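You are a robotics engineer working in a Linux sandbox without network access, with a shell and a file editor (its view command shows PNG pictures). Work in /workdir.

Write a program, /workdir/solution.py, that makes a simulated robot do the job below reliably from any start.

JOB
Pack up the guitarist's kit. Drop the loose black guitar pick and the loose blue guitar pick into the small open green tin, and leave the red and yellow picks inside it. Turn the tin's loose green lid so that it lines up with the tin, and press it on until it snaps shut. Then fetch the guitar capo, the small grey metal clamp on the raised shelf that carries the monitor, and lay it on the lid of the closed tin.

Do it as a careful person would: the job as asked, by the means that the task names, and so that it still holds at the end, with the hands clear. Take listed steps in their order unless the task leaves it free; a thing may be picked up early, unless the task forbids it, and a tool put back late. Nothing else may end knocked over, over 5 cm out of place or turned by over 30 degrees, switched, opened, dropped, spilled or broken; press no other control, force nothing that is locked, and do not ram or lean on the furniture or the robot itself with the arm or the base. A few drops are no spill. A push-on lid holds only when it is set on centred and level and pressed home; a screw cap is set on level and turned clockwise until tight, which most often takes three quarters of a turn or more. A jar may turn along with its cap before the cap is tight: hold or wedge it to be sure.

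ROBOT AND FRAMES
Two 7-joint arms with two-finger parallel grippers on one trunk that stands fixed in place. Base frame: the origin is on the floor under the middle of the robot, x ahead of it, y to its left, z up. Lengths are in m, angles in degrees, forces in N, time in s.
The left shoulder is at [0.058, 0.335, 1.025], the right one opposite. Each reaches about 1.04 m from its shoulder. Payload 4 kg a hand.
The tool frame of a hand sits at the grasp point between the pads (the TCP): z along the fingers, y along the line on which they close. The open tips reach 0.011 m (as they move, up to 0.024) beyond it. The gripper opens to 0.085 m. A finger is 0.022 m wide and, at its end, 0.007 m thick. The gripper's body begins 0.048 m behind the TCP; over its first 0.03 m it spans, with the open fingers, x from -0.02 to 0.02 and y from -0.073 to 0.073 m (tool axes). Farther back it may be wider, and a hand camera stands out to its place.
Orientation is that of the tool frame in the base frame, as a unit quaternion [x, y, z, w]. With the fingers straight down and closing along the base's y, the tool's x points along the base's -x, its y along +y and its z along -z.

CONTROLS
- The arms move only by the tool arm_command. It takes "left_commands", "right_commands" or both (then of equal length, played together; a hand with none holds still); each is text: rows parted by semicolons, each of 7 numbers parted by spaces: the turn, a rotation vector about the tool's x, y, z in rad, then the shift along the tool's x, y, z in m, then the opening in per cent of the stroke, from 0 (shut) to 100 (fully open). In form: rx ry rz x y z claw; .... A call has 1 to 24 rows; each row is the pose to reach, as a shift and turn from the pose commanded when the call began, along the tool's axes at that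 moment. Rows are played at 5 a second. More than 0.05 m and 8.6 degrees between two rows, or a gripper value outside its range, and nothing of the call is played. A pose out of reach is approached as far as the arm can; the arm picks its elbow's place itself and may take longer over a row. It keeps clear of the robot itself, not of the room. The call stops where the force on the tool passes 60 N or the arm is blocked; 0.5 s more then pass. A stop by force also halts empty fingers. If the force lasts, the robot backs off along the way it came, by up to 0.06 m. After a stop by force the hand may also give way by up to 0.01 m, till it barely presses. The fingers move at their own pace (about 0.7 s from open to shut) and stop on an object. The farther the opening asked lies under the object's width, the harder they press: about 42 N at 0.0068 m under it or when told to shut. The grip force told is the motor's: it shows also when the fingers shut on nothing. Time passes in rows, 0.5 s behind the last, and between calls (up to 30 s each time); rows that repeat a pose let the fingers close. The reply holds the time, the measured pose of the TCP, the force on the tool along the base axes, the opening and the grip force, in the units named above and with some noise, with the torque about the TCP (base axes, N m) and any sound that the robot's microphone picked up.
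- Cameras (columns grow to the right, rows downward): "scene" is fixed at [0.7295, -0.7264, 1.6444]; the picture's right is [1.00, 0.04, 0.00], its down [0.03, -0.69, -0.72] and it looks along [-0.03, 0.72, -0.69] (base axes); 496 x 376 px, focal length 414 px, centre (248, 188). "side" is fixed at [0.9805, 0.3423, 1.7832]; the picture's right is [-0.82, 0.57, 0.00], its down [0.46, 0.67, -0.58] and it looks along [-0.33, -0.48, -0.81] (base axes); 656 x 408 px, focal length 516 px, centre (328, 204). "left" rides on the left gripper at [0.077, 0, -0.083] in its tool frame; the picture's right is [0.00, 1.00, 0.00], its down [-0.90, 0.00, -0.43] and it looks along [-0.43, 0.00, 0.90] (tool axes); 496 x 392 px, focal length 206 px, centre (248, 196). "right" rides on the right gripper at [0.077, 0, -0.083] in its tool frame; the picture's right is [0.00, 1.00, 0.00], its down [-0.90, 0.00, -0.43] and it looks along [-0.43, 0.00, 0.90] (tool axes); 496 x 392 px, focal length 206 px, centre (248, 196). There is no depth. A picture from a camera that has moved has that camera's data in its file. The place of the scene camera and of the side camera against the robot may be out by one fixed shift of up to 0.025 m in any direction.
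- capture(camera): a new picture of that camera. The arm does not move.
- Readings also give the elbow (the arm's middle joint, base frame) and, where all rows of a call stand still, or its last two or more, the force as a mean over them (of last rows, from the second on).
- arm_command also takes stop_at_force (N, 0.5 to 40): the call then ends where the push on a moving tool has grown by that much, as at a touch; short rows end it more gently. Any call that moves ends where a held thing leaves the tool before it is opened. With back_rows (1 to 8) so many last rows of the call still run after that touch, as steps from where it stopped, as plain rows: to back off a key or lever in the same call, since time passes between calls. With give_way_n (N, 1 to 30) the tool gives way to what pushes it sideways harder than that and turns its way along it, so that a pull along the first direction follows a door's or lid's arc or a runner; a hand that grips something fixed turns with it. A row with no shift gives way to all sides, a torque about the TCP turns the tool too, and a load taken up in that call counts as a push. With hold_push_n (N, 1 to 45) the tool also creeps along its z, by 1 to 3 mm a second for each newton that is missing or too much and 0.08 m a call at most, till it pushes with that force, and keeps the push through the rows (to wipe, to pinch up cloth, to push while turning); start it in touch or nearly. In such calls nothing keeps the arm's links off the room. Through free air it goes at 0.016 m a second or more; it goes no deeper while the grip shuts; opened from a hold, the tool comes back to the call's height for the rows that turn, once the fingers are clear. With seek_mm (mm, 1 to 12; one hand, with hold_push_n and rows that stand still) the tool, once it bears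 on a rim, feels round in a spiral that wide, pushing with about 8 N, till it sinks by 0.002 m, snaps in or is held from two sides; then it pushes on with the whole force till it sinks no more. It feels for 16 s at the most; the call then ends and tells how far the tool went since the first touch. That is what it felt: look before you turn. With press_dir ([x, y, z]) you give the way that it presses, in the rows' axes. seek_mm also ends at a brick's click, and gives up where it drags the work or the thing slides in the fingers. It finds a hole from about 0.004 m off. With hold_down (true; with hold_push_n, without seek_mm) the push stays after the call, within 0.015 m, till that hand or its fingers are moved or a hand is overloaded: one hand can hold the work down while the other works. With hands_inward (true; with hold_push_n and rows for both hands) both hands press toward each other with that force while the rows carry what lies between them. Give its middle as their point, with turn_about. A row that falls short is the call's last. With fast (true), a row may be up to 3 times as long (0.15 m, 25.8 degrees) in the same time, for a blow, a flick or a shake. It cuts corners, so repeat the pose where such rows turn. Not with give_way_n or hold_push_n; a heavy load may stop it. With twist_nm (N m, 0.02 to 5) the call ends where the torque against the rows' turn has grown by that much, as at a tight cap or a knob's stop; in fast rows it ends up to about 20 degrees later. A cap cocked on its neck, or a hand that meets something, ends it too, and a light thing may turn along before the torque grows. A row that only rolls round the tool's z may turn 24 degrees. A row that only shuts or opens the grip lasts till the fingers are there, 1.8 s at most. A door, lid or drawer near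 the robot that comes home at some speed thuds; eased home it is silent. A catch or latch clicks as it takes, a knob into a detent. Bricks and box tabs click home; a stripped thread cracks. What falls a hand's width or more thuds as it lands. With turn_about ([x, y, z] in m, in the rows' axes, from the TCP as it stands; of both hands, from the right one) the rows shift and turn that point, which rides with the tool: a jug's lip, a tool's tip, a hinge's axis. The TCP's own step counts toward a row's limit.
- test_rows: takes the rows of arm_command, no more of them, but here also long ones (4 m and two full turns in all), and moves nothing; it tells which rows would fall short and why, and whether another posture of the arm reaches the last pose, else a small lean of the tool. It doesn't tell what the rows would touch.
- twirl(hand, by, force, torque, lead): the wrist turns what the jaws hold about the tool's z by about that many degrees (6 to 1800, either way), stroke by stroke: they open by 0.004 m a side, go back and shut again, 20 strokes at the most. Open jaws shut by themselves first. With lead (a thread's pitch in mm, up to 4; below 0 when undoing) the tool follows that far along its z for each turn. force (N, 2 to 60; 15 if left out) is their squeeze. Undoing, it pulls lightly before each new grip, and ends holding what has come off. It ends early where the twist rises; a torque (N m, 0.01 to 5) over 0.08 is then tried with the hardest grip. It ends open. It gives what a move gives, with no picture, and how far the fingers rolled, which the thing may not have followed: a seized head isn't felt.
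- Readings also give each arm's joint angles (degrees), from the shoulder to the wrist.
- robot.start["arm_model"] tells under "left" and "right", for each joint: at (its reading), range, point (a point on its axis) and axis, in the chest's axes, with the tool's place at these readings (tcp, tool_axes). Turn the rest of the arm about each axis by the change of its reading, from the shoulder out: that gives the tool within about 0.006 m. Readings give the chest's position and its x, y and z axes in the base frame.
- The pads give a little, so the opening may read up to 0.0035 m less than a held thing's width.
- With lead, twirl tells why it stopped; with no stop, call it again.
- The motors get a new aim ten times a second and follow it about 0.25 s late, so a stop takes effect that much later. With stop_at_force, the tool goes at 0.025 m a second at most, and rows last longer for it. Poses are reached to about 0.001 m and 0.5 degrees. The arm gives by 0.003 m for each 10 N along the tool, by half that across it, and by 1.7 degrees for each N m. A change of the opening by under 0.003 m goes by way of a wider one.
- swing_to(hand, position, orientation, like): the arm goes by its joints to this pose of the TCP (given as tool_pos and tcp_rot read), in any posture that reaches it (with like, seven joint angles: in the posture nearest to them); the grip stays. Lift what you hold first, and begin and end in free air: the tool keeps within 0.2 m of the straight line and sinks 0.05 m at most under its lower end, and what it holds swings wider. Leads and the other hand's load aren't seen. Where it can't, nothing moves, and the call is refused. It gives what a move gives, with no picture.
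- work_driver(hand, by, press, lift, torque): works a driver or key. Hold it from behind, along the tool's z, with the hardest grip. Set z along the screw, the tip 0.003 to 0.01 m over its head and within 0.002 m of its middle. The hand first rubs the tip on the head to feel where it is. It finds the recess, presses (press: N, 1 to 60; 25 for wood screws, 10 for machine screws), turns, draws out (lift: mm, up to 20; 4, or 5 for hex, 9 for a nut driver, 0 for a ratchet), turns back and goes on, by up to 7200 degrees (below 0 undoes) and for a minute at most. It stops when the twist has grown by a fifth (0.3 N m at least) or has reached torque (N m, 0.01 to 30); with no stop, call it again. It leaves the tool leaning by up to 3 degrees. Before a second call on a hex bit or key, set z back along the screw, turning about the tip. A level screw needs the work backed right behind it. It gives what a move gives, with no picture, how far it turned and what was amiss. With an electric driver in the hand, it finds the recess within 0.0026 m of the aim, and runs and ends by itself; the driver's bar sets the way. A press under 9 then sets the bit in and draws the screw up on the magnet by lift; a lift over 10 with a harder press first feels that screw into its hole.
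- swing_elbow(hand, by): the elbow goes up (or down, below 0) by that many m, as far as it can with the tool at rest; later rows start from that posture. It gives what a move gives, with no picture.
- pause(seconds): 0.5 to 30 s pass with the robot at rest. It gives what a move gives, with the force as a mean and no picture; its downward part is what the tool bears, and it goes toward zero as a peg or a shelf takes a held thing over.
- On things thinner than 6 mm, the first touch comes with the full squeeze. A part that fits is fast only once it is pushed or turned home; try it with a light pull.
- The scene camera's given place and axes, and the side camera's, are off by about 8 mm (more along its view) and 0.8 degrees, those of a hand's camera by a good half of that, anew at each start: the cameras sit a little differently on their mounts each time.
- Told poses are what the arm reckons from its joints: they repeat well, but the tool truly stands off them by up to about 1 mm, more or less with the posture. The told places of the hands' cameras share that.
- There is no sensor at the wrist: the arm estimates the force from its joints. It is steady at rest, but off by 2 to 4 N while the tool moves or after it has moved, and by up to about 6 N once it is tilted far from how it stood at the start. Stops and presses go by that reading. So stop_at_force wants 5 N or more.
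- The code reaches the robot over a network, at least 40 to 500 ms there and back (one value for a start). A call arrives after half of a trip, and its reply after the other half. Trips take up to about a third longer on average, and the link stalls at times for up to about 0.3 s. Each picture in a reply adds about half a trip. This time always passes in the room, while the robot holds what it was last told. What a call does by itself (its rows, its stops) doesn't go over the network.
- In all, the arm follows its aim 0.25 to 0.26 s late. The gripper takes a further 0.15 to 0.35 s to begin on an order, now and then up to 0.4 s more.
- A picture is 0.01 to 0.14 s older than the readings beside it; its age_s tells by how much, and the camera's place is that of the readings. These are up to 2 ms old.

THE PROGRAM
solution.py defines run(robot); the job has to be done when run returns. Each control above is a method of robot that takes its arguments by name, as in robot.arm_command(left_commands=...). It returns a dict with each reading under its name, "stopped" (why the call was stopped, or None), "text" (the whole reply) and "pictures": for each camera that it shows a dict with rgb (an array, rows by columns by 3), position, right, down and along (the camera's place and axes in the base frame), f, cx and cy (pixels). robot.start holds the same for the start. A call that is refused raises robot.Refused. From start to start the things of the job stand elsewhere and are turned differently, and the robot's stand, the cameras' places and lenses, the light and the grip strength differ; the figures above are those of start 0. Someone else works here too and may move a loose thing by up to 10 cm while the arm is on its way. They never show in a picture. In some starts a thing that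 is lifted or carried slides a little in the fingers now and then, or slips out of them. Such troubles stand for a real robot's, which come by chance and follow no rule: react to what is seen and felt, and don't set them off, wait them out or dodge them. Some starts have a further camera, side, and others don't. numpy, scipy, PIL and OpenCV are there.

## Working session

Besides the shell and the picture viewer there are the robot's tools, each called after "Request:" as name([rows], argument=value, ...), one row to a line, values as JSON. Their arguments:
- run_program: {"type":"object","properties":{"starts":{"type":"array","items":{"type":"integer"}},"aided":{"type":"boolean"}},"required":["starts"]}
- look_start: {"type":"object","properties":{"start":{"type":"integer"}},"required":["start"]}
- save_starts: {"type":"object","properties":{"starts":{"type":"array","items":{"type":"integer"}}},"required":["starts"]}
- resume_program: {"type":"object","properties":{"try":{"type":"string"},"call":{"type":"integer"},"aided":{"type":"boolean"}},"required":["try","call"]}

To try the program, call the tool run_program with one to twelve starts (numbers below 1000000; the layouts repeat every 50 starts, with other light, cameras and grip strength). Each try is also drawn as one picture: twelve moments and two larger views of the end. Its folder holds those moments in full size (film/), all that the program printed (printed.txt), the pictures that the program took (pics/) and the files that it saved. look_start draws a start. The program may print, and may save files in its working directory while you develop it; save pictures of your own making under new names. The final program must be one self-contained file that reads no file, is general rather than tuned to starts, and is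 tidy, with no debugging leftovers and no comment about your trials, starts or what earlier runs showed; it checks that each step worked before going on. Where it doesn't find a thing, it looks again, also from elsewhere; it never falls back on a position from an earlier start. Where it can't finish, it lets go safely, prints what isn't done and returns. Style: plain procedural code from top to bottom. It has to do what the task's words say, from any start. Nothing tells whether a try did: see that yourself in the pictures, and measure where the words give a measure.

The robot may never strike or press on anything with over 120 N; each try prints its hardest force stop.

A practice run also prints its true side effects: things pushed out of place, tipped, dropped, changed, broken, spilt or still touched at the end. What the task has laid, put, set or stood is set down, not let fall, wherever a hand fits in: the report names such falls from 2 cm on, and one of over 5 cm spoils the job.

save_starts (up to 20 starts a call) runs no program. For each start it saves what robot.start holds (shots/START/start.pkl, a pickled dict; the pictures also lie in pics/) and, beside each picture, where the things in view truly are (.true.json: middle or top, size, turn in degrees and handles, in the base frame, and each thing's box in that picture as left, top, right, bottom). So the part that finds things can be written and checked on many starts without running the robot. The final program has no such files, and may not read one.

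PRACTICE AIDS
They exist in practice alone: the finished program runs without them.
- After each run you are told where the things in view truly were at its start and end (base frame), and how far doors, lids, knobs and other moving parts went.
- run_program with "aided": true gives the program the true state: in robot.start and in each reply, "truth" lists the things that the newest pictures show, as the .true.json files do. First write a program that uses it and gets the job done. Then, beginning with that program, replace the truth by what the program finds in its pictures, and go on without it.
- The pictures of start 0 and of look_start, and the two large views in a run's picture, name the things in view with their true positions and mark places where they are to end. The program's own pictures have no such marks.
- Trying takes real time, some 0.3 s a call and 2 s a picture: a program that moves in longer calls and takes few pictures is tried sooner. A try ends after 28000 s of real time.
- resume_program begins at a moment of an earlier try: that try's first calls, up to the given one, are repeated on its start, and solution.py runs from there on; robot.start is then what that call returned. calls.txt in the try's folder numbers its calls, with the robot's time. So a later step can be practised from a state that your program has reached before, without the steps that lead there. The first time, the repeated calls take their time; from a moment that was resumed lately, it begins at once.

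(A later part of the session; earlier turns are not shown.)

View /workdir/v/a.png

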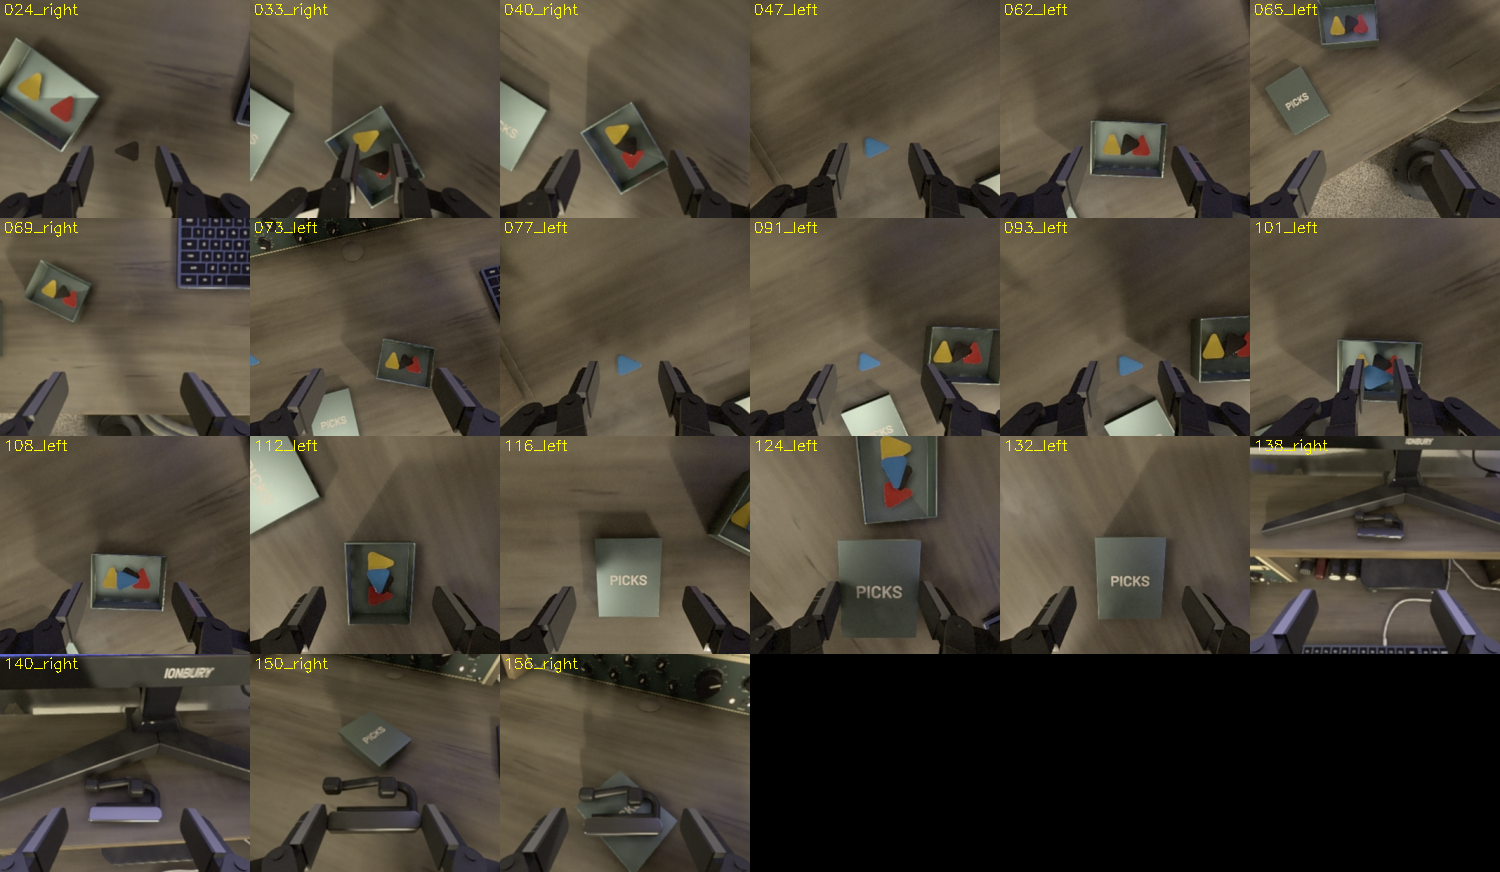

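Request:
run_program(starts=[1115,1116,1117,1119,1120,1121,1122,1124,1125,1126,1128,1129])

```text
start 1115: the program ran to its end; ended at 190 s after 95 calls; force stops 0; side effects: none; picture: runs/114_start1115/film.png
truly, at the start (base frame, m): guitar pick middle [0.527, -0.073, 0.821], turned 178.0 degrees; pick tin middle [0.629, -0.061, 0.83], turned 2.0 degrees; guitar pick middle [0.716, -0.129, 0.821], turned -118.0 degrees; guitar capo middle [0.988, -0.358, 0.987], turned -93.0 degrees; tin lid middle [0.63, 0.15, 0.824], turned -90.0 degrees; guitar pick middle [0.631, -0.078, 0.825], turned 92.0 degrees
truly, at the end (base frame, m): guitar pick middle [0.634, -0.064, 0.826], turned -155.0 degrees; pick tin middle [0.633, -0.066, 0.83], turned 1.0 degrees; guitar pick middle [0.633, -0.064, 0.827], turned -154.0 degrees; guitar capo middle [0.637, -0.061, 0.853], turned -79.0 degrees; tin lid middle [0.633, -0.066, 0.839], turned -179.0 degrees; gel wrist rest middle [0.596, -0.66, 0.828]; second fn key middle [0.71, -0.403, 0.827], slid to -0.0 (shut 0.0, open 0.002); keypad zero key middle [0.71, -0.522, 0.827], slid to -0.0 (shut 0.0, open 0.002); menu key middle [0.71, -0.382, 0.827], slid to -0.0 (shut 0.0, open 0.002); second alt key middle [0.71, -0.359, 0.827], slid to -0.0 (shut 0.0, open 0.002); second shift key middle [0.728, -0.414, 0.827], slid to -0.0 (shut 0.0, open 0.002); keypad enter key middle [0.719, -0.567, 0.827], slid to -0.0 (shut 0.0, open 0.002); slash key middle [0.728, -0.38, 0.827], slid to -0.0 (shut 0.0, open 0.002); dot key middle [0.728, -0.361, 0.827], slid to -0.0 (shut 0.0, open 0.002); instant print middle [0.825, 0.422, 0.981], turned -86.0 degrees; comma key middle [0.728, -0.343, 0.827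], slid to -0.0 (shut 0.0, open 0.002)
truly, parts that move: back arrow key slides from 0 (shut) to 2 (open) mm: -0 at the start, -0 to -0 on the way, -0 at the end; down arrow key slides from 0 (shut) to 2 (open) mm: -0 at the start, -0 to -0 on the way, -0 at the end; second ctrl key slides from 0 (shut) to 2 (open) mm: -0 at the start, -0 to -0 on the way, -0 at the end; forward arrow key slides from 0 (shut) to 2 (open) mm: -0 at the start, -0 to -0 on the way, -0 at the end; second fn key slides from 0 (shut) to 2 (open) mm: -0 at the start, -0 to -0 on the way, -0 at the end; menu key slides from 0 (shut) to 2 (open) mm: -0 at the start, -0 to -0 on the way, -0 at the end; keypad zero key slides from 0 (shut) to 2 (open) mm: -0 at the start, -0 to -0 on the way, -0 at the end; second alt key slides from 0 (shut) to 2 (open) mm: -0 at the start, -0 to -0 on the way, -0 at the end
Done.

start 1116: the program ran to its end; ended at 404 s after 187 calls; force stops 0; side effects: none; picture: runs/114_start1116/film.png
truly, at the start (base frame, m): guitar pick middle [0.775, 0.161, 0.821], turned 131.0 degrees; pick tin middle [0.532, 0.055, 0.83], turned 51.0 degrees; guitar pick middle [0.726, 0.379, 0.821], turned 156.0 degrees; guitar capo middle [0.988, -0.308, 0.987], turned -93.0 degrees; tin lid middle [0.63, 0.2, 0.824], turned -90.0 degrees; guitar pick middle [0.518, 0.068, 0.825], turned 141.0 degrees; guitar pick middle [0.546, 0.046, 0.825], turned 141.0 degrees
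truly, at the end (base frame, m): guitar pick middle [0.545, 0.057, 0.826], turned 150.0 degrees; pick tin middle [0.547, 0.058, 0.83], turned 51.0 degrees; guitar pick middle [0.547, 0.057, 0.827], turned 150.0 degrees; guitar capo middle [0.543, 0.061, 0.852], turned -39.0 degrees; tin lid middle [0.547, 0.058, 0.838], turned -129.0 degrees; gel wrist rest middle [0.596, -0.609, 0.828]; pop filter middle [0.378, -0.865, 1.02], turned to -0.0 degrees (shut 0.0, open -60.0); second fn key middle [0.71, -0.353, 0.827], slid to -0.0 (shut 0.0, open 0.002); menu key middle [0.71, -0.332, 0.827], slid to -0.0 (shut 0.0, open 0.002); second shift key middle [0.728, -0.364, 0.827], slid to -0.0 (shut 0.0, open 0.002); second alt key middle [0.71, -0.309, 0.827], slid to -0.0 (shut 0.0, open 0.002); instant print middle [0.825, 0.472, 0.981], turned -86.0 degrees; slash key middle [0.728, -0.33, 0.827], slid to -0.0 (shut 0.0, open 0.002)
truly, parts that move: forward arrow key slides from 0 (shut) to 2 (open) mm: -0 at the start, -0 to -0 on the way, -0 at the end; down arrow key slides from 0 (shut) to 2 (open) mm: -0 at the start, -0 to -0 on the way, -0 at the end; keypad zero key slides from 0 (shut) to 2 (open) mm: -0 at the start, -0 to -0 on the way, -0 at the end; back arrow key slides from 0 (shut) to 2 (open) mm: -0 at the start, -0 to -0 on the way, -0 at the end; keypad dot key slides from 0 (shut) to 2 (open) mm: -0 at the start, -0 to -0 on the way, -0 at the end; second ctrl key slides from 0 (shut) to 2 (open) mm: -0 at the start, -0 to -0 on the way, -0 at the end; second fn key slides from 0 (shut) to 2 (open) mm: -0 at the start, -0 to -0 on the way, -0 at the end; pop filter turns from 0 (shut) to -60 (open) degrees: -0 at the start, -0 to -0 on the way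, -0 at the end
Done.

start 1117: the program ran to its end; ended at 172 s after 94 calls; force stops 0; side effects: none; picture: runs/114_start1117/film.png
truly, at the start (base frame, m): guitar pick middle [0.675, 0.014, 0.821], turned 49.0 degrees; pick tin middle [0.753, -0.007, 0.83], turned 15.0 degrees; guitar pick middle [0.552, -0.002, 0.821], turned -177.0 degrees; guitar capo middle [0.988, -0.358, 0.987], turned -93.0 degrees; tin lid middle [0.63, 0.15, 0.824], turned -90.0 degrees; fn key middle [0.71, -0.204, 0.827], slid to -0.0 (shut 0.0, open 0.002); ctrl key middle [0.71, -0.178, 0.827], slid to -0.0 (shut 0.0, open 0.002); alt key middle [0.71, -0.227, 0.827], slid to -0.0 (shut 0.0, open 0.002)
truly, at the end (base frame, m): guitar pick middle [0.757, -0.009, 0.826], turned 26.0 degrees; pick tin middle [0.759, -0.01, 0.83], turned 15.0 degrees; guitar pick middle [0.756, -0.009, 0.827], turned -155.0 degrees; guitar capo middle [0.759, -0.007, 0.853], turned -69.0 degrees; tin lid middle [0.759, -0.01, 0.839], turned -164.0 degrees; gel wrist rest middle [0.596, -0.66, 0.828]; back arrow key middle [0.71, -0.453, 0.827], slid to -0.0 (shut 0.0, open 0.002); down arrow key middle [0.71, -0.471, 0.827], slid to -0.0 (shut 0.0, open 0.002); forward arrow key middle [0.71, -0.49, 0.827], slid to -0.0 (shut 0.0, open 0.002); second ctrl key middle [0.71, -0.426, 0.827], slid to -0.0 (shut 0.0, open 0.002); second fn key middle [0.71, -0.403, 0.827], slid to -0.0 (shut 0.0, open 0.002); keypad zero key middle [0.71, -0.522, 0.827], slid to -0.0 (shut 0.0, open 0.002); menu key middle [0.71, -0.382, 0.827], slid to -0.0 (shut 0.0, open 0.002); second alt key middle [0.71, -0.359, 0.827], slid to -0.0 (shut 0.0, open 0.002); up arrow key middle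 [0.728, -0.471, 0.827], slid to -0.0 (shut 0.0, open 0.002); second shift key middle [0.728, -0.414, 0.827], slid to -0.0 (shut 0.0, open 0.002)
truly, parts that move: fn key slides from 0 (shut) to 2 (open) mm: -0 at the start, -0 to -0 on the way, -0 at the end; ctrl key slides from 0 (shut) to 2 (open) mm: -0 at the start, -0 to -0 on the way, -0 at the end; alt key slides from 0 (shut) to 2 (open) mm: -0 at the start, -0 to -0 on the way, -0 at the end; back arrow key slides from 0 (shut) to 2 (open) mm: -0 at the start, -0 to -0 on the way, -0 at the end; down arrow key slides from 0 (shut) to 2 (open) mm: -0 at the start, -0 to -0 on the way, -0 at the end; second ctrl key slides from 0 (shut) to 2 (open) mm: -0 at the start, -0 to -0 on the way, -0 at the end; forward arrow key slides from 0 (shut) to 2 (open) mm: -0 at the start, -0 to -0 on the way, -0 at the end; second fn key slides from 0 (shut) to 2 (open) mm: -0 at the start, -0 to -0 on the way, -0 at the end
Done.

start 1119: the program ran to its end; ended at 392 s after 179 calls; force stops 0; side effects: capo tipped; capo was dropped, not set down; picture: runs/114_start1119/film.png
truly, at the start (base frame, m): guitar pick middle [0.543, -0.126, 0.821], turned 87.0 degrees; pick tin middle [0.574, 0.046, 0.83], turned 3.0 degrees; guitar pick middle [0.685, 0.013, 0.821], turned -73.0 degrees; guitar capo middle [0.988, -0.358, 0.987], turned -93.0 degrees; tin lid middle [0.63, 0.15, 0.824], turned -90.0 degrees; guitar pick middle [0.575, 0.065, 0.825], turned 93.0 degrees; guitar pick middle [0.577, 0.029, 0.825], turned 93.0 degrees; fn key middle [0.71, -0.204, 0.827], slid to -0.0 (shut 0.0, open 0.002); alt key middle [0.71, -0.227, 0.827], slid to -0.0 (shut 0.0, open 0.002);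 ctrl key middle [0.71, -0.178, 0.827], slid to -0.0 (shut 0.0, open 0.002)
truly, at the end (base frame, m): guitar pick middle [0.583, 0.044, 0.825], turned 150.0 degrees; pick tin middle [0.582, 0.044, 0.83], turned 4.0 degrees; guitar pick middle [0.583, 0.042, 0.827], turned -28.0 degrees; guitar capo middle [0.736, -0.427, 0.84], turned -154.0 degrees; tin lid middle [0.582, 0.044, 0.838], turned -176.0 degrees; gel wrist rest middle [0.596, -0.66, 0.828]; keypad zero key middle [0.71, -0.522, 0.827], slid to -0.0 (shut 0.0, open 0.002); menu key middle [0.71, -0.382, 0.827], slid to -0.0 (shut 0.0, open 0.002); second alt key middle [0.71, -0.359, 0.827], slid to -0.0 (shut 0.0, open 0.002); second shift key middle [0.728, -0.414, 0.827], slid to -0.0 (shut 0.0, open 0.002); keypad enter key middle [0.719, -0.567, 0.827], slid to -0.0 (shut 0.0, open 0.002); slash key middle [0.728, -0.38, 0.827], slid to -0.0 (shut 0.0, open 0.002); dot key middle [0.728, -0.361, 0.827], slid to -0.0 (shut 0.0, open 0.002); comma key middle [0.728, -0.343, 0.827], slid to -0.0 (shut 0.0, open 0.002); instant print middle [0.825, 0.422, 0.981], turned -86.0 degrees; enter key middle [0.746, -0.419, 0.827], slid to -0.0 (shut 0.0, open 0.002)
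truly, parts that move: fn key slides from 0 (shut) to 2 (open) mm: -0 at the start, -0 to -0 on the way, -0 at the end; alt key slides from 0 (shut) to 2 (open) mm: -0 at the start, -0 to -0 on the way, -0 at the end; ctrl key slides from 0 (shut) to 2 (open) mm: -0 at the start, -0 to -0 on the way, -0 at the end; back arrow key slides from 0 (shut) to 2 (open) mm: -0 at the start, -0 to -0 on the way, -0 at the end; down arrow key slides from 0 (shut) to 2 (open) mm: -0 at the start, -0 to -0 on the way, -0 at the end; second ctrl key slides from 0 (shut) to 2 (open) mm: -0 at the start, -0 to -0 on the way, -0 at the end; forward arrow key slides from 0 (shut) to 2 (open) mm: -0 at the start, -0 to -0 on the way, -0 at the end; second fn key slides from 0 (shut) to 2 (open) mm: -0 at the start, -0 to -0 on the way, -0 at the end
Not done: capo on the lid

start 1120: the program ran to its end; ended at 379 s after 187 calls; force stops 0; side effects: capo tipped; capo was dropped, not set down; picture: runs/114_start1120/film.png
truly, at the start (base frame, m): guitar pick middle [0.693, -0.114, 0.821], turned -68.0 degrees; pick tin middle [0.749, 0.109, 0.83], turned 19.0 degrees; guitar pick middle [0.701, 0.288, 0.821], turned 111.0 degrees; guitar capo middle [0.988, -0.358, 0.987], turned -93.0 degrees; tin lid middle [0.63, 0.15, 0.824], turned -90.0 degrees; pop filter middle [0.378, -0.915, 1.02], turned to -0.0 degrees (shut 0.0, open -60.0); gel wrist rest middle [0.596, -0.66, 0.828]
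truly, at the end (base frame, m): guitar pick middle [0.759, 0.106, 0.826], turned -17.0 degrees; pick tin middle [0.755, 0.109, 0.83], turned 19.0 degrees; guitar pick middle [0.755, 0.108, 0.827], turned 162.0 degrees; guitar capo middle [0.911, -0.35, 0.84], turned -90.0 degrees; tin lid middle [0.755, 0.109, 0.838], turned -161.0 degrees; gel wrist rest middle [0.596, -0.66, 0.828]; back arrow key middle [0.71, -0.453, 0.827], slid to -0.0 (shut 0.0, open 0.002); down arrow key middle [0.71, -0.471, 0.827], slid to -0.0 (shut 0.0, open 0.002); forward arrow key middle [0.71, -0.49, 0.827], slid to -0.0 (shut 0.0, open 0.002); second ctrl key middle [0.71, -0.426, 0.827], slid to -0.0 (shut 0.0, open 0.002); second fn key middle [0.71, -0.403, 0.827], slid to -0.0 (shut 0.0, open 0.002); keypad zero key middle [0.71, -0.522, 0.827], slid to -0.0 (shut 0.0, open 0.002); menu key middle [0.71, -0.382, 0.827], slid to -0.0 (shut 0.0, open 0.002); second alt key middle [0.71, -0.359, 0.827], slid to -0.0 (shut 0.0, open 0.002); up arrow key middle [0.728, -0.471, 0.827], slid to -0.0 (shut 0.0, open 0.002); second shift key middle [0.728, -0.414, 0.827], slid to -0.0 (shut 0.0, open 0.002)
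truly, parts that move: pop filter turns from 0 (shut) to -60 (open) degrees: -0 at the start, -0 to -0 on the way, -0 at the end; down arrow key slides from 0 (shut) to 2 (open) mm: -0 at the start, -0 to -0 on the way, -0 at the end; back arrow key slides from 0 (shut) to 2 (open) mm: -0 at the start, -0 to -0 on the way, -0 at the end; forward arrow key slides from 0 (shut) to 2 (open) mm: -0 at the start, -0 to -0 on the way, -0 at the end; second ctrl key slides from 0 (shut) to 2 (open) mm: -0 at the start, -0 to -0 on the way, -0 at the end; keypad zero key slides from 0 (shut) to 2 (open) mm: -0 at the start, -0 to -0 on the way, -0 at the end; second fn key slides from 0 (shut) to 2 (open) mm: -0 at the start, -0 to -0 on the way, -0 at the end; menu key slides from 0 (shut) to 2 (open) mm: -0 at the start, -0 to -0 on the way, -0 at the end
Not done: capo on the lid

start 1121: the program ran to its end; ended at 204 s after 95 calls; force stops 0; side effects: none; picture: runs/114_start1121/film.png
truly, at the start (base frame, m): guitar pick middle [0.813, -0.043, 0.821], turned -146.0 degrees; pick tin middle [0.734, 0.078, 0.83], turned -112.0 degrees; guitar pick middle [0.888, 0.33, 0.821], turned 3.0 degrees; guitar capo middle [0.988, -0.308, 0.987], turned -93.0 degrees; tin lid middle [0.63, 0.2, 0.824], turned -90.0 degrees
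truly, at the end (base frame, m): guitar pick middle [0.739, 0.083, 0.826], turned -149.0 degrees; pick tin middle [0.74, 0.083, 0.83], turned -111.0 degrees; guitar pick middle [0.74, 0.084, 0.827], turned -20.0 degrees; guitar capo middle [0.741, 0.088, 0.853], turned -50.0 degrees; tin lid middle [0.74, 0.083, 0.839], turned -111.0 degrees; gel wrist rest middle [0.596, -0.61, 0.828]; pop filter middle [0.378, -0.865, 1.02], turned to -0.0 degrees (shut 0.0, open -60.0); menu key middle [0.71, -0.332, 0.827], slid to -0.0 (shut 0.0, open 0.002); second shift key middle [0.728, -0.364, 0.827], slid to -0.0 (shut 0.0, open 0.002); second alt key middle [0.71, -0.309, 0.827], slid to -0.0 (shut 0.0, open 0.002); instant print middle [0.825, 0.472, 0.981], turned -86.0 degrees; slash key middle [0.728, -0.33, 0.827], slid to -0.0 (shut 0.0, open 0.002)
truly, parts that move: down arrow key slides from 0 (shut) to 2 (open) mm: -0 at the start, -0 to -0 on the way, -0 at the end; back arrow key slides from 0 (shut) to 2 (open) mm: -0 at the start, -0 to -0 on the way, -0 at the end; second ctrl key slides from 0 (shut) to 2 (open) mm: -0 at the start, -0 to -0 on the way, -0 at the end; pop filter turns from 0 (shut) to -60 (open) degrees: -0 at the start, -0 to -0 on the way, -0 at the end; second fn key slides from 0 (shut) to 2 (open) mm: -0 at the start, -0 to -0 on the way, -0 at the end; keypad enter key slides from 0 (shut) to 2 (open) mm: -0 at the start, -0 to -0 on the way, -0 at the end; up arrow key slides from 0 (shut) to 2 (open) mm: -0 at the start, -0 to -0 on the way, -0 at the end; menu key slides from 0 (shut) to 2 (open) mm: -0 at the start, -0 to -0 on the way, -0 at the end
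Done.

start 1122: the program ran to its end; ended at 178 s after 90 calls; force stops 0; side effects: none; picture: runs/114_start1122/film.png
truly, at the start (base frame, m): guitar pick middle [0.532, 0.124, 0.821], turned 70.0 degrees; pick tin middle [0.671, -0.014, 0.83], turned -31.0 degrees; guitar pick middle [0.592, 0.11, 0.821], turned -160.0 degrees; guitar capo middle [0.988, -0.308, 0.987], turned -93.0 degrees; tin lid middle [0.63, 0.2, 0.824], turned -90.0 degrees
truly, at the end (base frame, m): guitar pick middle [0.681, -0.014, 0.825], turned 26.0 degrees; pick tin middle [0.679, -0.015, 0.83], turned -33.0 degrees; guitar pick middle [0.68, -0.015, 0.826], turned -153.0 degrees; guitar capo middle [0.684, -0.011, 0.853], turned -69.0 degrees; tin lid middle [0.68, -0.015, 0.839], turned -33.0 degrees; gel wrist rest middle [0.596, -0.609, 0.828]; pop filter middle [0.378, -0.865, 1.02], turned to -0.0 degrees (shut 0.0, open -60.0); keypad zero key middle [0.71, -0.471, 0.827], slid to -0.0 (shut 0.0, open 0.002); forward arrow key middle [0.71, -0.439, 0.827], slid to -0.0 (shut 0.0, open 0.002); down arrow key middle [0.71, -0.421, 0.827], slid to -0.0 (shut 0.0, open 0.002); back arrow key middle [0.71, -0.403, 0.827], slid to -0.0 (shut 0.0, open 0.002); second ctrl key middle [0.71, -0.375, 0.827], slid to -0.0 (shut 0.0, open 0.002); keypad enter key middle [0.719, -0.517, 0.827], slid to -0.0 (shut 0.0, open 0.002); second fn key middle [0.71, -0.353, 0.827], slid to -0.0 (shut 0.0, open 0.002); up arrow key middle [0.728, -0.421, 0.827], slid to -0.0 (shut 0.0, open 0.002); menu key middle [0.71, -0.332, 0.827], slid to -0.0 (shut 0.0, open 0.002)
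truly, parts that move: forward arrow key slides from 0 (shut) to 2 (open) mm: -0 at the start, -0 to -0 on the way, -0 at the end; keypad zero key slides from 0 (shut) to 2 (open) mm: -0 at the start, -0 to -0 on the way, -0 at the end; down arrow key slides from 0 (shut) to 2 (open) mm: -0 at the start, -0 to -0 on the way, -0 at the end; back arrow key slides from 0 (shut) to 2 (open) mm: -0 at the start, -0 to -0 on the way, -0 at the end; second ctrl key slides from 0 (shut) to 2 (open) mm: -0 at the start, -0 to -0 on the way, -0 at the end; pop filter turns from 0 (shut) to -60 (open) degrees: -0 at the start, -0 to -0 on the way, -0 at the end; second fn key slides from 0 (shut) to 2 (open) mm: -0 at the start, -0 to -0 on the way, -0 at the end; keypad enter key slides from 0 (shut) to 2 (open) mm: -0 at the start, -0 to -0 on the way, -0 at the end
Done.

start 1124: the program ran to its end; ended at 171 s after 95 calls; force stops 0; side effects: none; picture: runs/114_start1124/film.png
truly, at the start (base frame, m): guitar pick middle [0.836, -0.016, 0.821], turned -77.0 degrees; pick tin middle [0.697, -0.025, 0.83], turned 172.0 degrees; guitar pick middle [0.788, 0.178, 0.821], turned -103.0 degrees; guitar capo middle [0.988, -0.358, 0.987], turned -93.0 degrees; tin lid middle [0.63, 0.15, 0.824], turned -90.0 degrees
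truly, at the end (base frame, m): guitar pick middle [0.696, -0.023, 0.825], turned -88.0 degrees; pick tin middle [0.703, -0.02, 0.83], turned 172.0 degrees; guitar pick middle [0.696, -0.022, 0.827], turned -88.0 degrees; guitar capo middle [0.704, -0.019, 0.852], turned -80.0 degrees; tin lid middle [0.703, -0.02, 0.838], turned -8.0 degrees; gel wrist rest middle [0.596, -0.66, 0.828]; back arrow key middle [0.71, -0.453, 0.827], slid to -0.0 (shut 0.0, open 0.002); down arrow key middle [0.71, -0.471, 0.827], slid to -0.0 (shut 0.0, open 0.002); forward arrow key middle [0.71, -0.49, 0.827], slid to -0.0 (shut 0.0, open 0.002); second ctrl key middle [0.71, -0.426, 0.827], slid to -0.0 (shut 0.0, open 0.002); second fn key middle [0.71, -0.403, 0.827], slid to -0.0 (shut 0.0, open 0.002); keypad zero key middle [0.71, -0.522, 0.827], slid to -0.0 (shut 0.0, open 0.002); menu key middle [0.71, -0.382, 0.827], slid to -0.0 (shut 0.0, open 0.002); second alt key middle [0.71, -0.359, 0.827], slid to -0.0 (shut 0.0, open 0.002); up arrow key middle [0.728, -0.471, 0.827], slid to -0.0 (shut 0.0, open 0.002); second shift key middle [0.728, -0.414, 0.827], slid to -0.0 (shut 0.0, open 0.002)
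truly, parts that move: back arrow key slides from 0 (shut) to 2 (open) mm: -0 at the start, -0 to -0 on the way, -0 at the end; second ctrl key slides from 0 (shut) to 2 (open) mm: -0 at the start, -0 to -0 on the way, -0 at the end; down arrow key slides from 0 (shut) to 2 (open) mm: -0 at the start, -0 to -0 on the way, -0 at the end; forward arrow key slides from 0 (shut) to 2 (open) mm: -0 at the start, -0 to -0 on the way, -0 at the end; second fn key slides from 0 (shut) to 2 (open) mm: -0 at the start, -0 to -0 on the way, -0 at the end; menu key slides from 0 (shut) to 2 (open) mm: -0 at the start, -0 to -0 on the way, -0 at the end; keypad zero key slides from 0 (shut) to 2 (open) mm: -0 at the start, -0 to -0 on the way, -0 at the end; second alt key slides from 0 (shut) to 2 (open) mm: -0 at the start, -0 to -0 on the way, -0 at the end
Done.

start 1125: the program ran to its end; ended at 220 s after 106 calls; force stops 0; side effects: none; picture: runs/114_start1125/film.png
truly, at the start (base frame, m): guitar pick middle [0.78, -0.031, 0.821], turned -59.0 degrees; pick tin middle [0.554, 0.026, 0.83], turned 108.0 degrees; guitar pick middle [0.692, 0.017, 0.821], turned -102.0 degrees; guitar capo middle [0.988, -0.308, 0.987], turned -93.0 degrees; tin lid middle [0.63, 0.2, 0.824], turned -90.0 degrees; guitar pick middle [0.535, 0.022, 0.825], turned -162.0 degrees; guitar pick middle [0.57, 0.033, 0.825], turned -162.0 degrees; alt key middle [0.71, -0.177, 0.827], slid to -0.0 (shut 0.0, open 0.002); fn key middle [0.71, -0.154, 0.827], slid to -0.0 (shut 0.0, open 0.002); space key middle [0.71, -0.243, 0.827], slid to -0.0 (shut 0.0, open 0.002); ctrl key middle [0.71, -0.128, 0.827], slid to -0.0 (shut 0.0, open 0.002)
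truly, at the end (base frame, m): guitar pick middle [0.559, 0.023, 0.826], turned -32.0 degrees; pick tin middle [0.56, 0.024, 0.83], turned 108.0 degrees; guitar pick middle [0.558, 0.022, 0.827], turned -142.0 degrees; guitar capo middle [0.559, 0.027, 0.852], turned -39.0 degrees; tin lid middle [0.56, 0.024, 0.838], turned -72.0 degrees; gel wrist rest middle [0.596, -0.61, 0.828]; keypad zero key middle [0.71, -0.472, 0.827], slid to -0.0 (shut 0.0, open 0.002); pop filter middle [0.378, -0.865, 1.02], turned to -0.0 degrees (shut 0.0, open -60.0); forward arrow key middle [0.71, -0.44, 0.827], slid to -0.0 (shut 0.0, open 0.002); down arrow key middle [0.71, -0.421, 0.827], slid to -0.0 (shut 0.0, open 0.002); back arrow key middle [0.71, -0.403, 0.827], slid to -0.0 (shut 0.0, open 0.002); second ctrl key middle [0.71, -0.376, 0.827], slid to -0.0 (shut 0.0, open 0.002); keypad enter key middle [0.719, -0.517, 0.827], slid to -0.0 (shut 0.0, open 0.002); second fn key middle [0.71, -0.353, 0.827], slid to -0.0 (shut 0.0, open 0.002); keypad one key middle [0.728, -0.462, 0.827], slid to -0.0 (shut 0.0, open 0.002); up arrow key middle [0.728, -0.421, 0.827], slid to -0.0 (shut 0.0, open 0.002)
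truly, parts that move: alt key slides from 0 (shut) to 2 (open) mm: -0 at the start, -0 to -0 on the way, -0 at the end; fn key slides from 0 (shut) to 2 (open) mm: -0 at the start, -0 to -0 on the way, -0 at the end; space key slides from 0 (shut) to 2 (open) mm: -0 at the start, -0 to -0 on the way, -0 at the end; ctrl key slides from 0 (shut) to 2 (open) mm: -0 at the start, -0 to -0 on the way, -0 at the end; forward arrow key slides from 0 (shut) to 2 (open) mm: -0 at the start, -0 to -0 on the way, -0 at the end; keypad zero key slides from 0 (shut) to 2 (open) mm: -0 at the start, -0 to -0 on the way, -0 at the end; down arrow key slides from 0 (shut) to 2 (open) mm: -0 at the start, -0 to -0 on the way, -0 at the end; back arrow key slides from 0 (shut) to 2 (open) mm: -0 at the start, -0 to -0 on the way, -0 at the end
Done.

start 1126: the program ran to its end; ended at 189 s after 99 calls; force stops 0; side effects: none; picture: runs/114_start1126/film.png
truly, at the start (base frame, m): guitar pick middle [0.509, -0.077, 0.821], turned -157.0 degrees; pick tin middle [0.695, 0.016, 0.83], turned -73.0 degrees; guitar pick middle [0.874, 0.02, 0.821], turned 147.0 degrees; guitar capo middle [0.988, -0.358, 0.987], turned -93.0 degrees; tin lid middle [0.63, 0.15, 0.824], turned -90.0 degrees; guitar pick middle [0.679, 0.009, 0.825], turned 17.0 degrees
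truly, at the end (base frame, m): guitar pick middle [0.7, 0.012, 0.825], turned -151.0 degrees; pick tin middle [0.7, 0.012, 0.83], turned -73.0 degrees; guitar pick middle [0.699, 0.015, 0.826], turned 154.0 degrees; guitar capo middle [0.703, 0.015, 0.852], turned -49.0 degrees; tin lid middle [0.7, 0.012, 0.838], turned -73.0 degrees; gel wrist rest middle [0.596, -0.66, 0.828]; back arrow key middle [0.71, -0.453, 0.827], slid to -0.0 (shut 0.0, open 0.002); down arrow key middle [0.71, -0.471, 0.827], slid to -0.0 (shut 0.0, open 0.002); forward arrow key middle [0.71, -0.49, 0.827], slid to -0.0 (shut 0.0, open 0.002); second ctrl key middle [0.71, -0.426, 0.827], slid to -0.0 (shut 0.0, open 0.002); second fn key middle [0.71, -0.403, 0.827], slid to -0.0 (shut 0.0, open 0.002); keypad zero key middle [0.71, -0.522, 0.827], slid to -0.0 (shut 0.0, open 0.002); menu key middle [0.71, -0.382, 0.827], slid to -0.0 (shut 0.0, open 0.002); second alt key middle [0.71, -0.359, 0.827], slid to -0.0 (shut 0.0, open 0.002); up arrow key middle [0.728, -0.471, 0.827], slid to -0.0 (shut 0.0, open 0.002); second shift key middle [0.728, -0.414, 0.827], slid to -0.0 (shut 0.0, open 0.002)
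truly, parts that move: back arrow key slides from 0 (shut) to 2 (open) mm: -0 at the start, -0 to -0 on the way, -0 at the end; down arrow key slides from 0 (shut) to 2 (open) mm: -0 at the start, -0 to -0 on the way, -0 at the end; second ctrl key slides from 0 (shut) to 2 (open) mm: -0 at the start, -0 to -0 on the way, -0 at the end; forward arrow key slides from 0 (shut) to 2 (open) mm: -0 at the start, -0 to -0 on the way, -0 at the end; second fn key slides from 0 (shut) to 2 (open) mm: -0 at the start, -0 to -0 on the way, -0 at the end; menu key slides from 0 (shut) to 2 (open) mm: -0 at the start, -0 to -0 on the way, -0 at the end; keypad zero key slides from 0 (shut) to 2 (open) mm: -0 at the start, -0 to -0 on the way, -0 at the end; second alt key slides from 0 (shut) to 2 (open) mm: -0 at the start, -0 to -0 on the way, -0 at the end
Done.

start 1128: the program ran to its end; ended at 194 s after 95 calls; force stops 0; side effects: none; picture: runs/114_start1128/film.png
truly, at the start (base frame, m): guitar pick middle [0.539, 0.006, 0.821], turned -2.0 degrees; pick tin middle [0.687, -0.022, 0.83], turned -73.0 degrees; guitar pick middle [0.575, -0.093, 0.821], turned -16.0 degrees; guitar capo middle [0.988, -0.308, 0.987], turned -93.0 degrees; tin lid middle [0.63, 0.2, 0.824], turned -90.0 degrees; space key middle [0.71, -0.243, 0.827], slid to -0.0 (shut 0.0, open 0.002); alt key middle [0.71, -0.177, 0.827], slid to -0.0 (shut 0.0, open 0.002); fn key middle [0.71, -0.154, 0.827], slid to -0.0 (shut 0.0, open 0.002)
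truly, at the end (base frame, m): guitar pick middle [0.692, -0.023, 0.826], turned 26.0 degrees; pick tin middle [0.692, -0.023, 0.83], turned -72.0 degrees; guitar pick middle [0.692, -0.023, 0.827], turned 27.0 degrees; guitar capo middle [0.695, -0.019, 0.853], turned -49.0 degrees; tin lid middle [0.692, -0.023, 0.839], turned -72.0 degrees; gel wrist rest middle [0.596, -0.61, 0.828]; pop filter middle [0.378, -0.865, 1.02], turned to -0.0 degrees (shut 0.0, open -60.0); keypad zero key middle [0.71, -0.472, 0.827], slid to -0.0 (shut 0.0, open 0.002); second ctrl key middle [0.71, -0.376, 0.827], slid to -0.0 (shut 0.0, open 0.002); keypad enter key middle [0.719, -0.517, 0.827], slid to -0.0 (shut 0.0, open 0.002); second fn key middle [0.71, -0.353, 0.827], slid to -0.0 (shut 0.0, open 0.002); menu key middle [0.71, -0.332, 0.827], slid to -0.0 (shut 0.0, open 0.002); second shift key middle [0.728, -0.364, 0.827], slid to -0.0 (shut 0.0, open 0.002); second alt key middle [0.71, -0.309, 0.827], slid to -0.0 (shut 0.0, open 0.002); instant print middle [0.825, 0.472, 0.981], turned -86.0 degrees; slash key middle [0.728, -0.33, 0.827], slid to -0.0 (shut 0.0, open 0.002)
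truly, parts that move: space key slides from 0 (shut) to 2 (open) mm: -0 at the start, -0 to -0 on the way, -0 at the end; alt key slides from 0 (shut) to 2 (open) mm: -0 at the start, -0 to -0 on the way, -0 at the end; fn key slides from 0 (shut) to 2 (open) mm: -0 at the start, -0 to -0 on the way, -0 at the end; forward arrow key slides from 0 (shut) to 2 (open) mm: -0 at the start, -0 to -0 on the way, -0 at the end; keypad zero key slides from 0 (shut) to 2 (open) mm: -0 at the start, -0 to -0 on the way, -0 at the end; down arrow key slides from 0 (shut) to 2 (open) mm: -0 at the start, -0 to -0 on the way, -0 at the end; back arrow key slides from 0 (shut) to 2 (open) mm: -0 at the start, -0 to -0 on the way, -0 at the end; keypad dot key slides from 0 (shut) to 2 (open) mm: -0 at the start, -0 to -0 on the way, -0 at the end
Done.

start 1129: the program ran to its end; ended at 193 s after 105 calls; force stops 0; side effects: none; picture: runs/114_start1129/film.png
truly, at the start (base frame, m): guitar pick middle [0.516, 0.038, 0.821], turned -156.0 degrees; pick tin middle [0.602, 0.082, 0.83], turned 87.0 degrees; guitar pick middle [0.831, 0.098, 0.821], turned 140.0 degrees; guitar capo middle [0.988, -0.308, 0.987], turned -93.0 degrees; tin lid middle [0.63, 0.2, 0.824], turned -90.0 degrees; guitar pick middle [0.583, 0.085, 0.825], turned 177.0 degrees; guitar pick middle [0.619, 0.083, 0.825], turned 177.0 degrees
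truly, at the end (base frame, m): guitar pick middle [0.607, 0.08, 0.825], turned -143.0 degrees; pick tin middle [0.607, 0.08, 0.83], turned 86.0 degrees; guitar pick middle [0.607, 0.082, 0.826], turned 153.0 degrees; guitar capo middle [0.605, 0.08, 0.852], turned -39.0 degrees; tin lid middle [0.607, 0.08, 0.838], turned -94.0 degrees; gel wrist rest middle [0.596, -0.61, 0.828]; pop filter middle [0.378, -0.865, 1.02], turned to -0.0 degrees (shut 0.0, open -60.0); down arrow key middle [0.71, -0.421, 0.827], slid to -0.0 (shut 0.0, open 0.002); back arrow key middle [0.71, -0.403, 0.827], slid to -0.0 (shut 0.0, open 0.002); second ctrl key middle [0.71, -0.376, 0.827], slid to -0.0 (shut 0.0, open 0.002); second fn key middle [0.71, -0.353, 0.827], slid to -0.0 (shut 0.0, open 0.002); up arrow key middle [0.728, -0.421, 0.827], slid to -0.0 (shut 0.0, open 0.002); menu key middle [0.71, -0.332, 0.827], slid to -0.0 (shut 0.0, open 0.002); second shift key middle [0.728, -0.364, 0.827], slid to -0.0 (shut 0.0, open 0.002); second alt key middle [0.71, -0.309, 0.827], slid to -0.0 (shut 0.0, open 0.002); instant print middle [0.825, 0.472, 0.981], turned -86.0 degrees
truly, parts that move: forward arrow key slides from 0 (shut) to 2 (open) mm: -0 at the start, -0 to -0 on the way, -0 at the end; down arrow key slides from 0 (shut) to 2 (open) mm: -0 at the start, -0 to -0 on the way, -0 at the end; back arrow key slides from 0 (shut) to 2 (open) mm: -0 at the start, -0 to -0 on the way, -0 at the end; second ctrl key slides from 0 (shut) to 2 (open) mm: -0 at the start, -0 to -0 on the way, -0 at the end; second fn key slides from 0 (shut) to 2 (open) mm: -0 at the start, -0 to -0 on the way, -0 at the end; keypad one key slides from 0 (shut) to 2 (open) mm: -0 at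 the start, -0 to -0 on the way, -0 at the end; up arrow key slides from 0 (shut) to 2 (open) mm: -0 at the start, -0 to -0 on the way, -0 at the end; menu key slides from 0 (shut) to 2 (open) mm: -0 at the start, -0 to -0 on the way, -0 at the end
Done.
```

```bash
cd /workdir && cat > t75.py <<'E'
import sys,glob,os,cv2,numpy as np,json
d=sys.argv[1]; first=int(sys.argv[2]); n=int(sys.argv[3]) if len(sys.argv)>3 else 24
fs=[f for f in sorted(glob.glob(f'runs/{d}/pics/*.png')) if int(os.path.basename(f)[:3])>=first][:n]
t=[]
for f in fs:
    im=cv2.imread(f); im=(255*(im/255.)**0.7).astype(np.uint8); im=cv2.resize(im,(310,245),interpolation=cv2.INTER_AREA)
    cv2.putText(im,os.path.basename(f)[:-4],(3,14),0,0.5,(0,255,255),1); t.append(im)
while len(t)%5: t.append(np.zeros_like(t[0]))
cv2.imwrite(sys.argv[4] if len(sys.argv)>4 else 'v/a.png',np.vstack([np.hstack(t[i:i+5]) for i in range(0,len(t),5)]))
E
for s in 1119 1120; do ls runs/114_start$s/pics | grep png | tr '\n' ' '; echo; sed -n '75,200p' runs/114_start$s/calls.txt | tr '\n' ';' | sed 's/arm_command/A/g; s/capture/C/g'; echo; done
```

```text
000_left.png 000_right.png 000_scene.png 000_side.png 007_left.png 009_left.png 012_left.png 016_right.png 018_right.png 020_right.png 024_right.png 039_left.png 048_left.png 056_left.png 060_left.png 069_left.png 077_left.png 085_left.png 088_left.png 093_left.png 102_left.png 116_left.png 121_right.png 123_right.png 132_right.png 134_right.png 137_right.png 139_right.png 142_right.png 146_right.png 148_right.png 152_right.png 156_right.png 160_right.png 163_right.png 165_right.png 169_right.png 171_right.png 175_right.png 178_right.png 182_right.png 185_right.png 187_right.png 189_right.png 192_right.png 194_right.png 196_right.png 198_right.png 203_left.png 205_left.png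 207_left.png 210_left.png 212_left.png 214_left.png 
75 157.4 s A;76 158.6 s A;77 160.4 s A;78 162.2 s A;79 165.7 s A;80 166.1 s C;81 168.6 s A;82 172.6 s A;83 174.2 s A;84 175.8 s A;85 176.8 s A;86 179.2 s A;87 180.3 s A;88 182.6 s A;89 185.0 s A;90 186.7 s A;91 188.4 s A;92 188.7 s C;93 190.2 s A;94 193.8 s A;95 197.4 s A;96 197.7 s C;97 200.0 s A;98 200.3 s C;99 202.3 s A;100 204.7 s A;101 206.5 s A;102 208.2 s A;103 210.6 s A;104 212.0 s A;105 213.5 s A;106 213.8 s C;107 216.7 s A;108 217.0 s C;109 220.3 s A;110 220.6 s C;111 222.9 s A;112 223.2 s C;113 229.1 s A;114 230.3 s A;115 230.7 s C;116 233.4 s A;117 235.4 s A;118 235.7 s C;119 241.6 s A;120 241.9 s C;121 248.7 s A;122 249.9 s A;123 250.2 s C;124 253.1 s A;125 256.2 s A;126 257.4 s A;127 257.7 s C;128 260.4 s A;129 262.1 s A;130 262.4 s C;131 268.7 s A;132 269.9 s A;133 270.2 s C;134 274.5 s A;135 274.8 s C;136 277.5 s A;137 280.2 s A;138 280.5 s C;139 287.1 s A;140 287.4 s C;141 294.1 s A;142 296.1 s A;143 296.4 s C;144 299.3 s A;145 302.1 s A;146 302.4 s C;147 309.1 s A;148 310.3 s A;149 310.6 s C;150 313.3 s A;151 315.4 s A;152 315.7 s C;153 321.0 s A;154 321.3 s C;155 326.0 s A;156 326.3 s C;157 331.1 s A;158 331.4 s C;159 337.2 s A;160 337.6 s C;161 342.7 s A;162 343.0 s C;163 347.5 s A;164 347.9 s C;165 353.7 s A;166 356.6 s swing_to;167 360.0 s A;168 360.3 s C;169 365.8 s A;170 366.1 s C;171 371.1 s A;172 371.4 s C;173 376.3 s A;174 376.6 s C;175 381.1 s A;176 381.5 s C;177 386.9 s A;178 387.2 s C;179 391.6 s A;
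000_left.png 000_right.png 000_scene.png 000_side.png 007_left.png 009_left.png 011_left.png 015_right.png 017_right.png 020_right.png 026_left.png 034_left.png 037_left.png 046_left.png 053_left.png 057_left.png 066_left.png 073_left.png 077_left.png 082_left.png 090_left.png 105_left.png 110_right.png 112_right.png 121_right.png 130_right.png 132_right.png 135_right.png 137_right.png 139_right.png 142_right.png 144_right.png 147_right.png 149_right.png 151_right.png 155_left.png 157_left.png 160_left.png 162_left.png 164_left.png 167_left.png 170_right.png 172_right.png 174_right.png 177_right.png 179_right.png 181_right.png 191_right.png 194_right.png 196_right.png 198_right.png 200_right.png 203_right.png 205_right.png 210_left.png 212_left.png 214_left.png 216_left.png 219_left.png 221_left.png 
75 139.8 s A;76 141.8 s A;77 142.7 s A;78 144.7 s A;79 145.5 s A;80 147.5 s A;81 149.7 s A;82 151.1 s A;83 152.3 s A;84 152.5 s C;85 153.7 s A;86 157.9 s A;87 161.1 s A;88 161.2 s C;89 163.2 s A;90 163.3 s C;91 165.1 s A;92 167.4 s A;93 169.2 s A;94 171.4 s A;95 174.0 s A;96 175.0 s A;97 176.0 s A;98 176.1 s C;99 178.0 s A;100 180.3 s A;101 181.9 s A;102 183.4 s A;103 185.8 s A;104 187.0 s A;105 188.2 s A;106 188.3 s C;107 190.2 s A;108 190.3 s C;109 192.7 s A;110 192.8 s C;111 194.8 s A;112 194.9 s C;113 199.8 s A;114 200.0 s C;115 205.5 s A;116 205.6 s C;117 211.0 s A;118 211.1 s C;119 216.5 s A;120 216.6 s C;121 221.4 s A;122 221.5 s C;123 226.3 s A;124 226.4 s C;125 232.1 s A;126 236.1 s A;127 236.2 s C;128 242.0 s A;129 242.1 s C;130 246.5 s A;131 246.6 s C;132 251.1 s A;133 251.2 s C;134 255.7 s A;135 255.8 s C;136 260.5 s A;137 260.6 s C;138 264.6 s A;139 267.8 s A;140 267.9 s C;141 269.9 s A;142 270.0 s C;143 272.5 s A;144 272.6 s C;145 275.4 s A;146 275.5 s C;147 281.1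 s A;148 281.2 s C;149 287.1 s A;150 287.3 s C;151 292.5 s A;152 293.8 s A;153 295.1 s A;154 297.1 s A;155 297.9 s A;156 300.0 s A;157 301.0 s A;158 302.7 s A;159 302.8 s C;160 308.0 s A;161 308.1 s C;162 313.3 s A;163 313.4 s C;164 318.0 s A;165 318.1 s C;166 322.9 s A;167 323.0 s C;168 327.1 s A;169 327.2 s C;170 331.3 s A;171 331.4 s C;172 337.2 s A;173 342.4 s swing_to;174 345.7 s A;175 345.9 s C;176 351.3 s A;177 351.4 s C;178 356.1 s A;179 356.2 s C;180 360.8 s A;181 360.9 s C;182 365.3 s A;183 365.4 s C;184 369.5 s A;185 369.6 s C;186 373.8 s A;187 379.4 s swing_to;
```

```bash
cd /workdir && python3 t75.py 114_start1119 121 25 v/a.png; python3 t75.py 114_start1120 110 10 v/b.png; python3 t75.py 114_start1120 170 10 v/c.png
```

```text
(no output)
```

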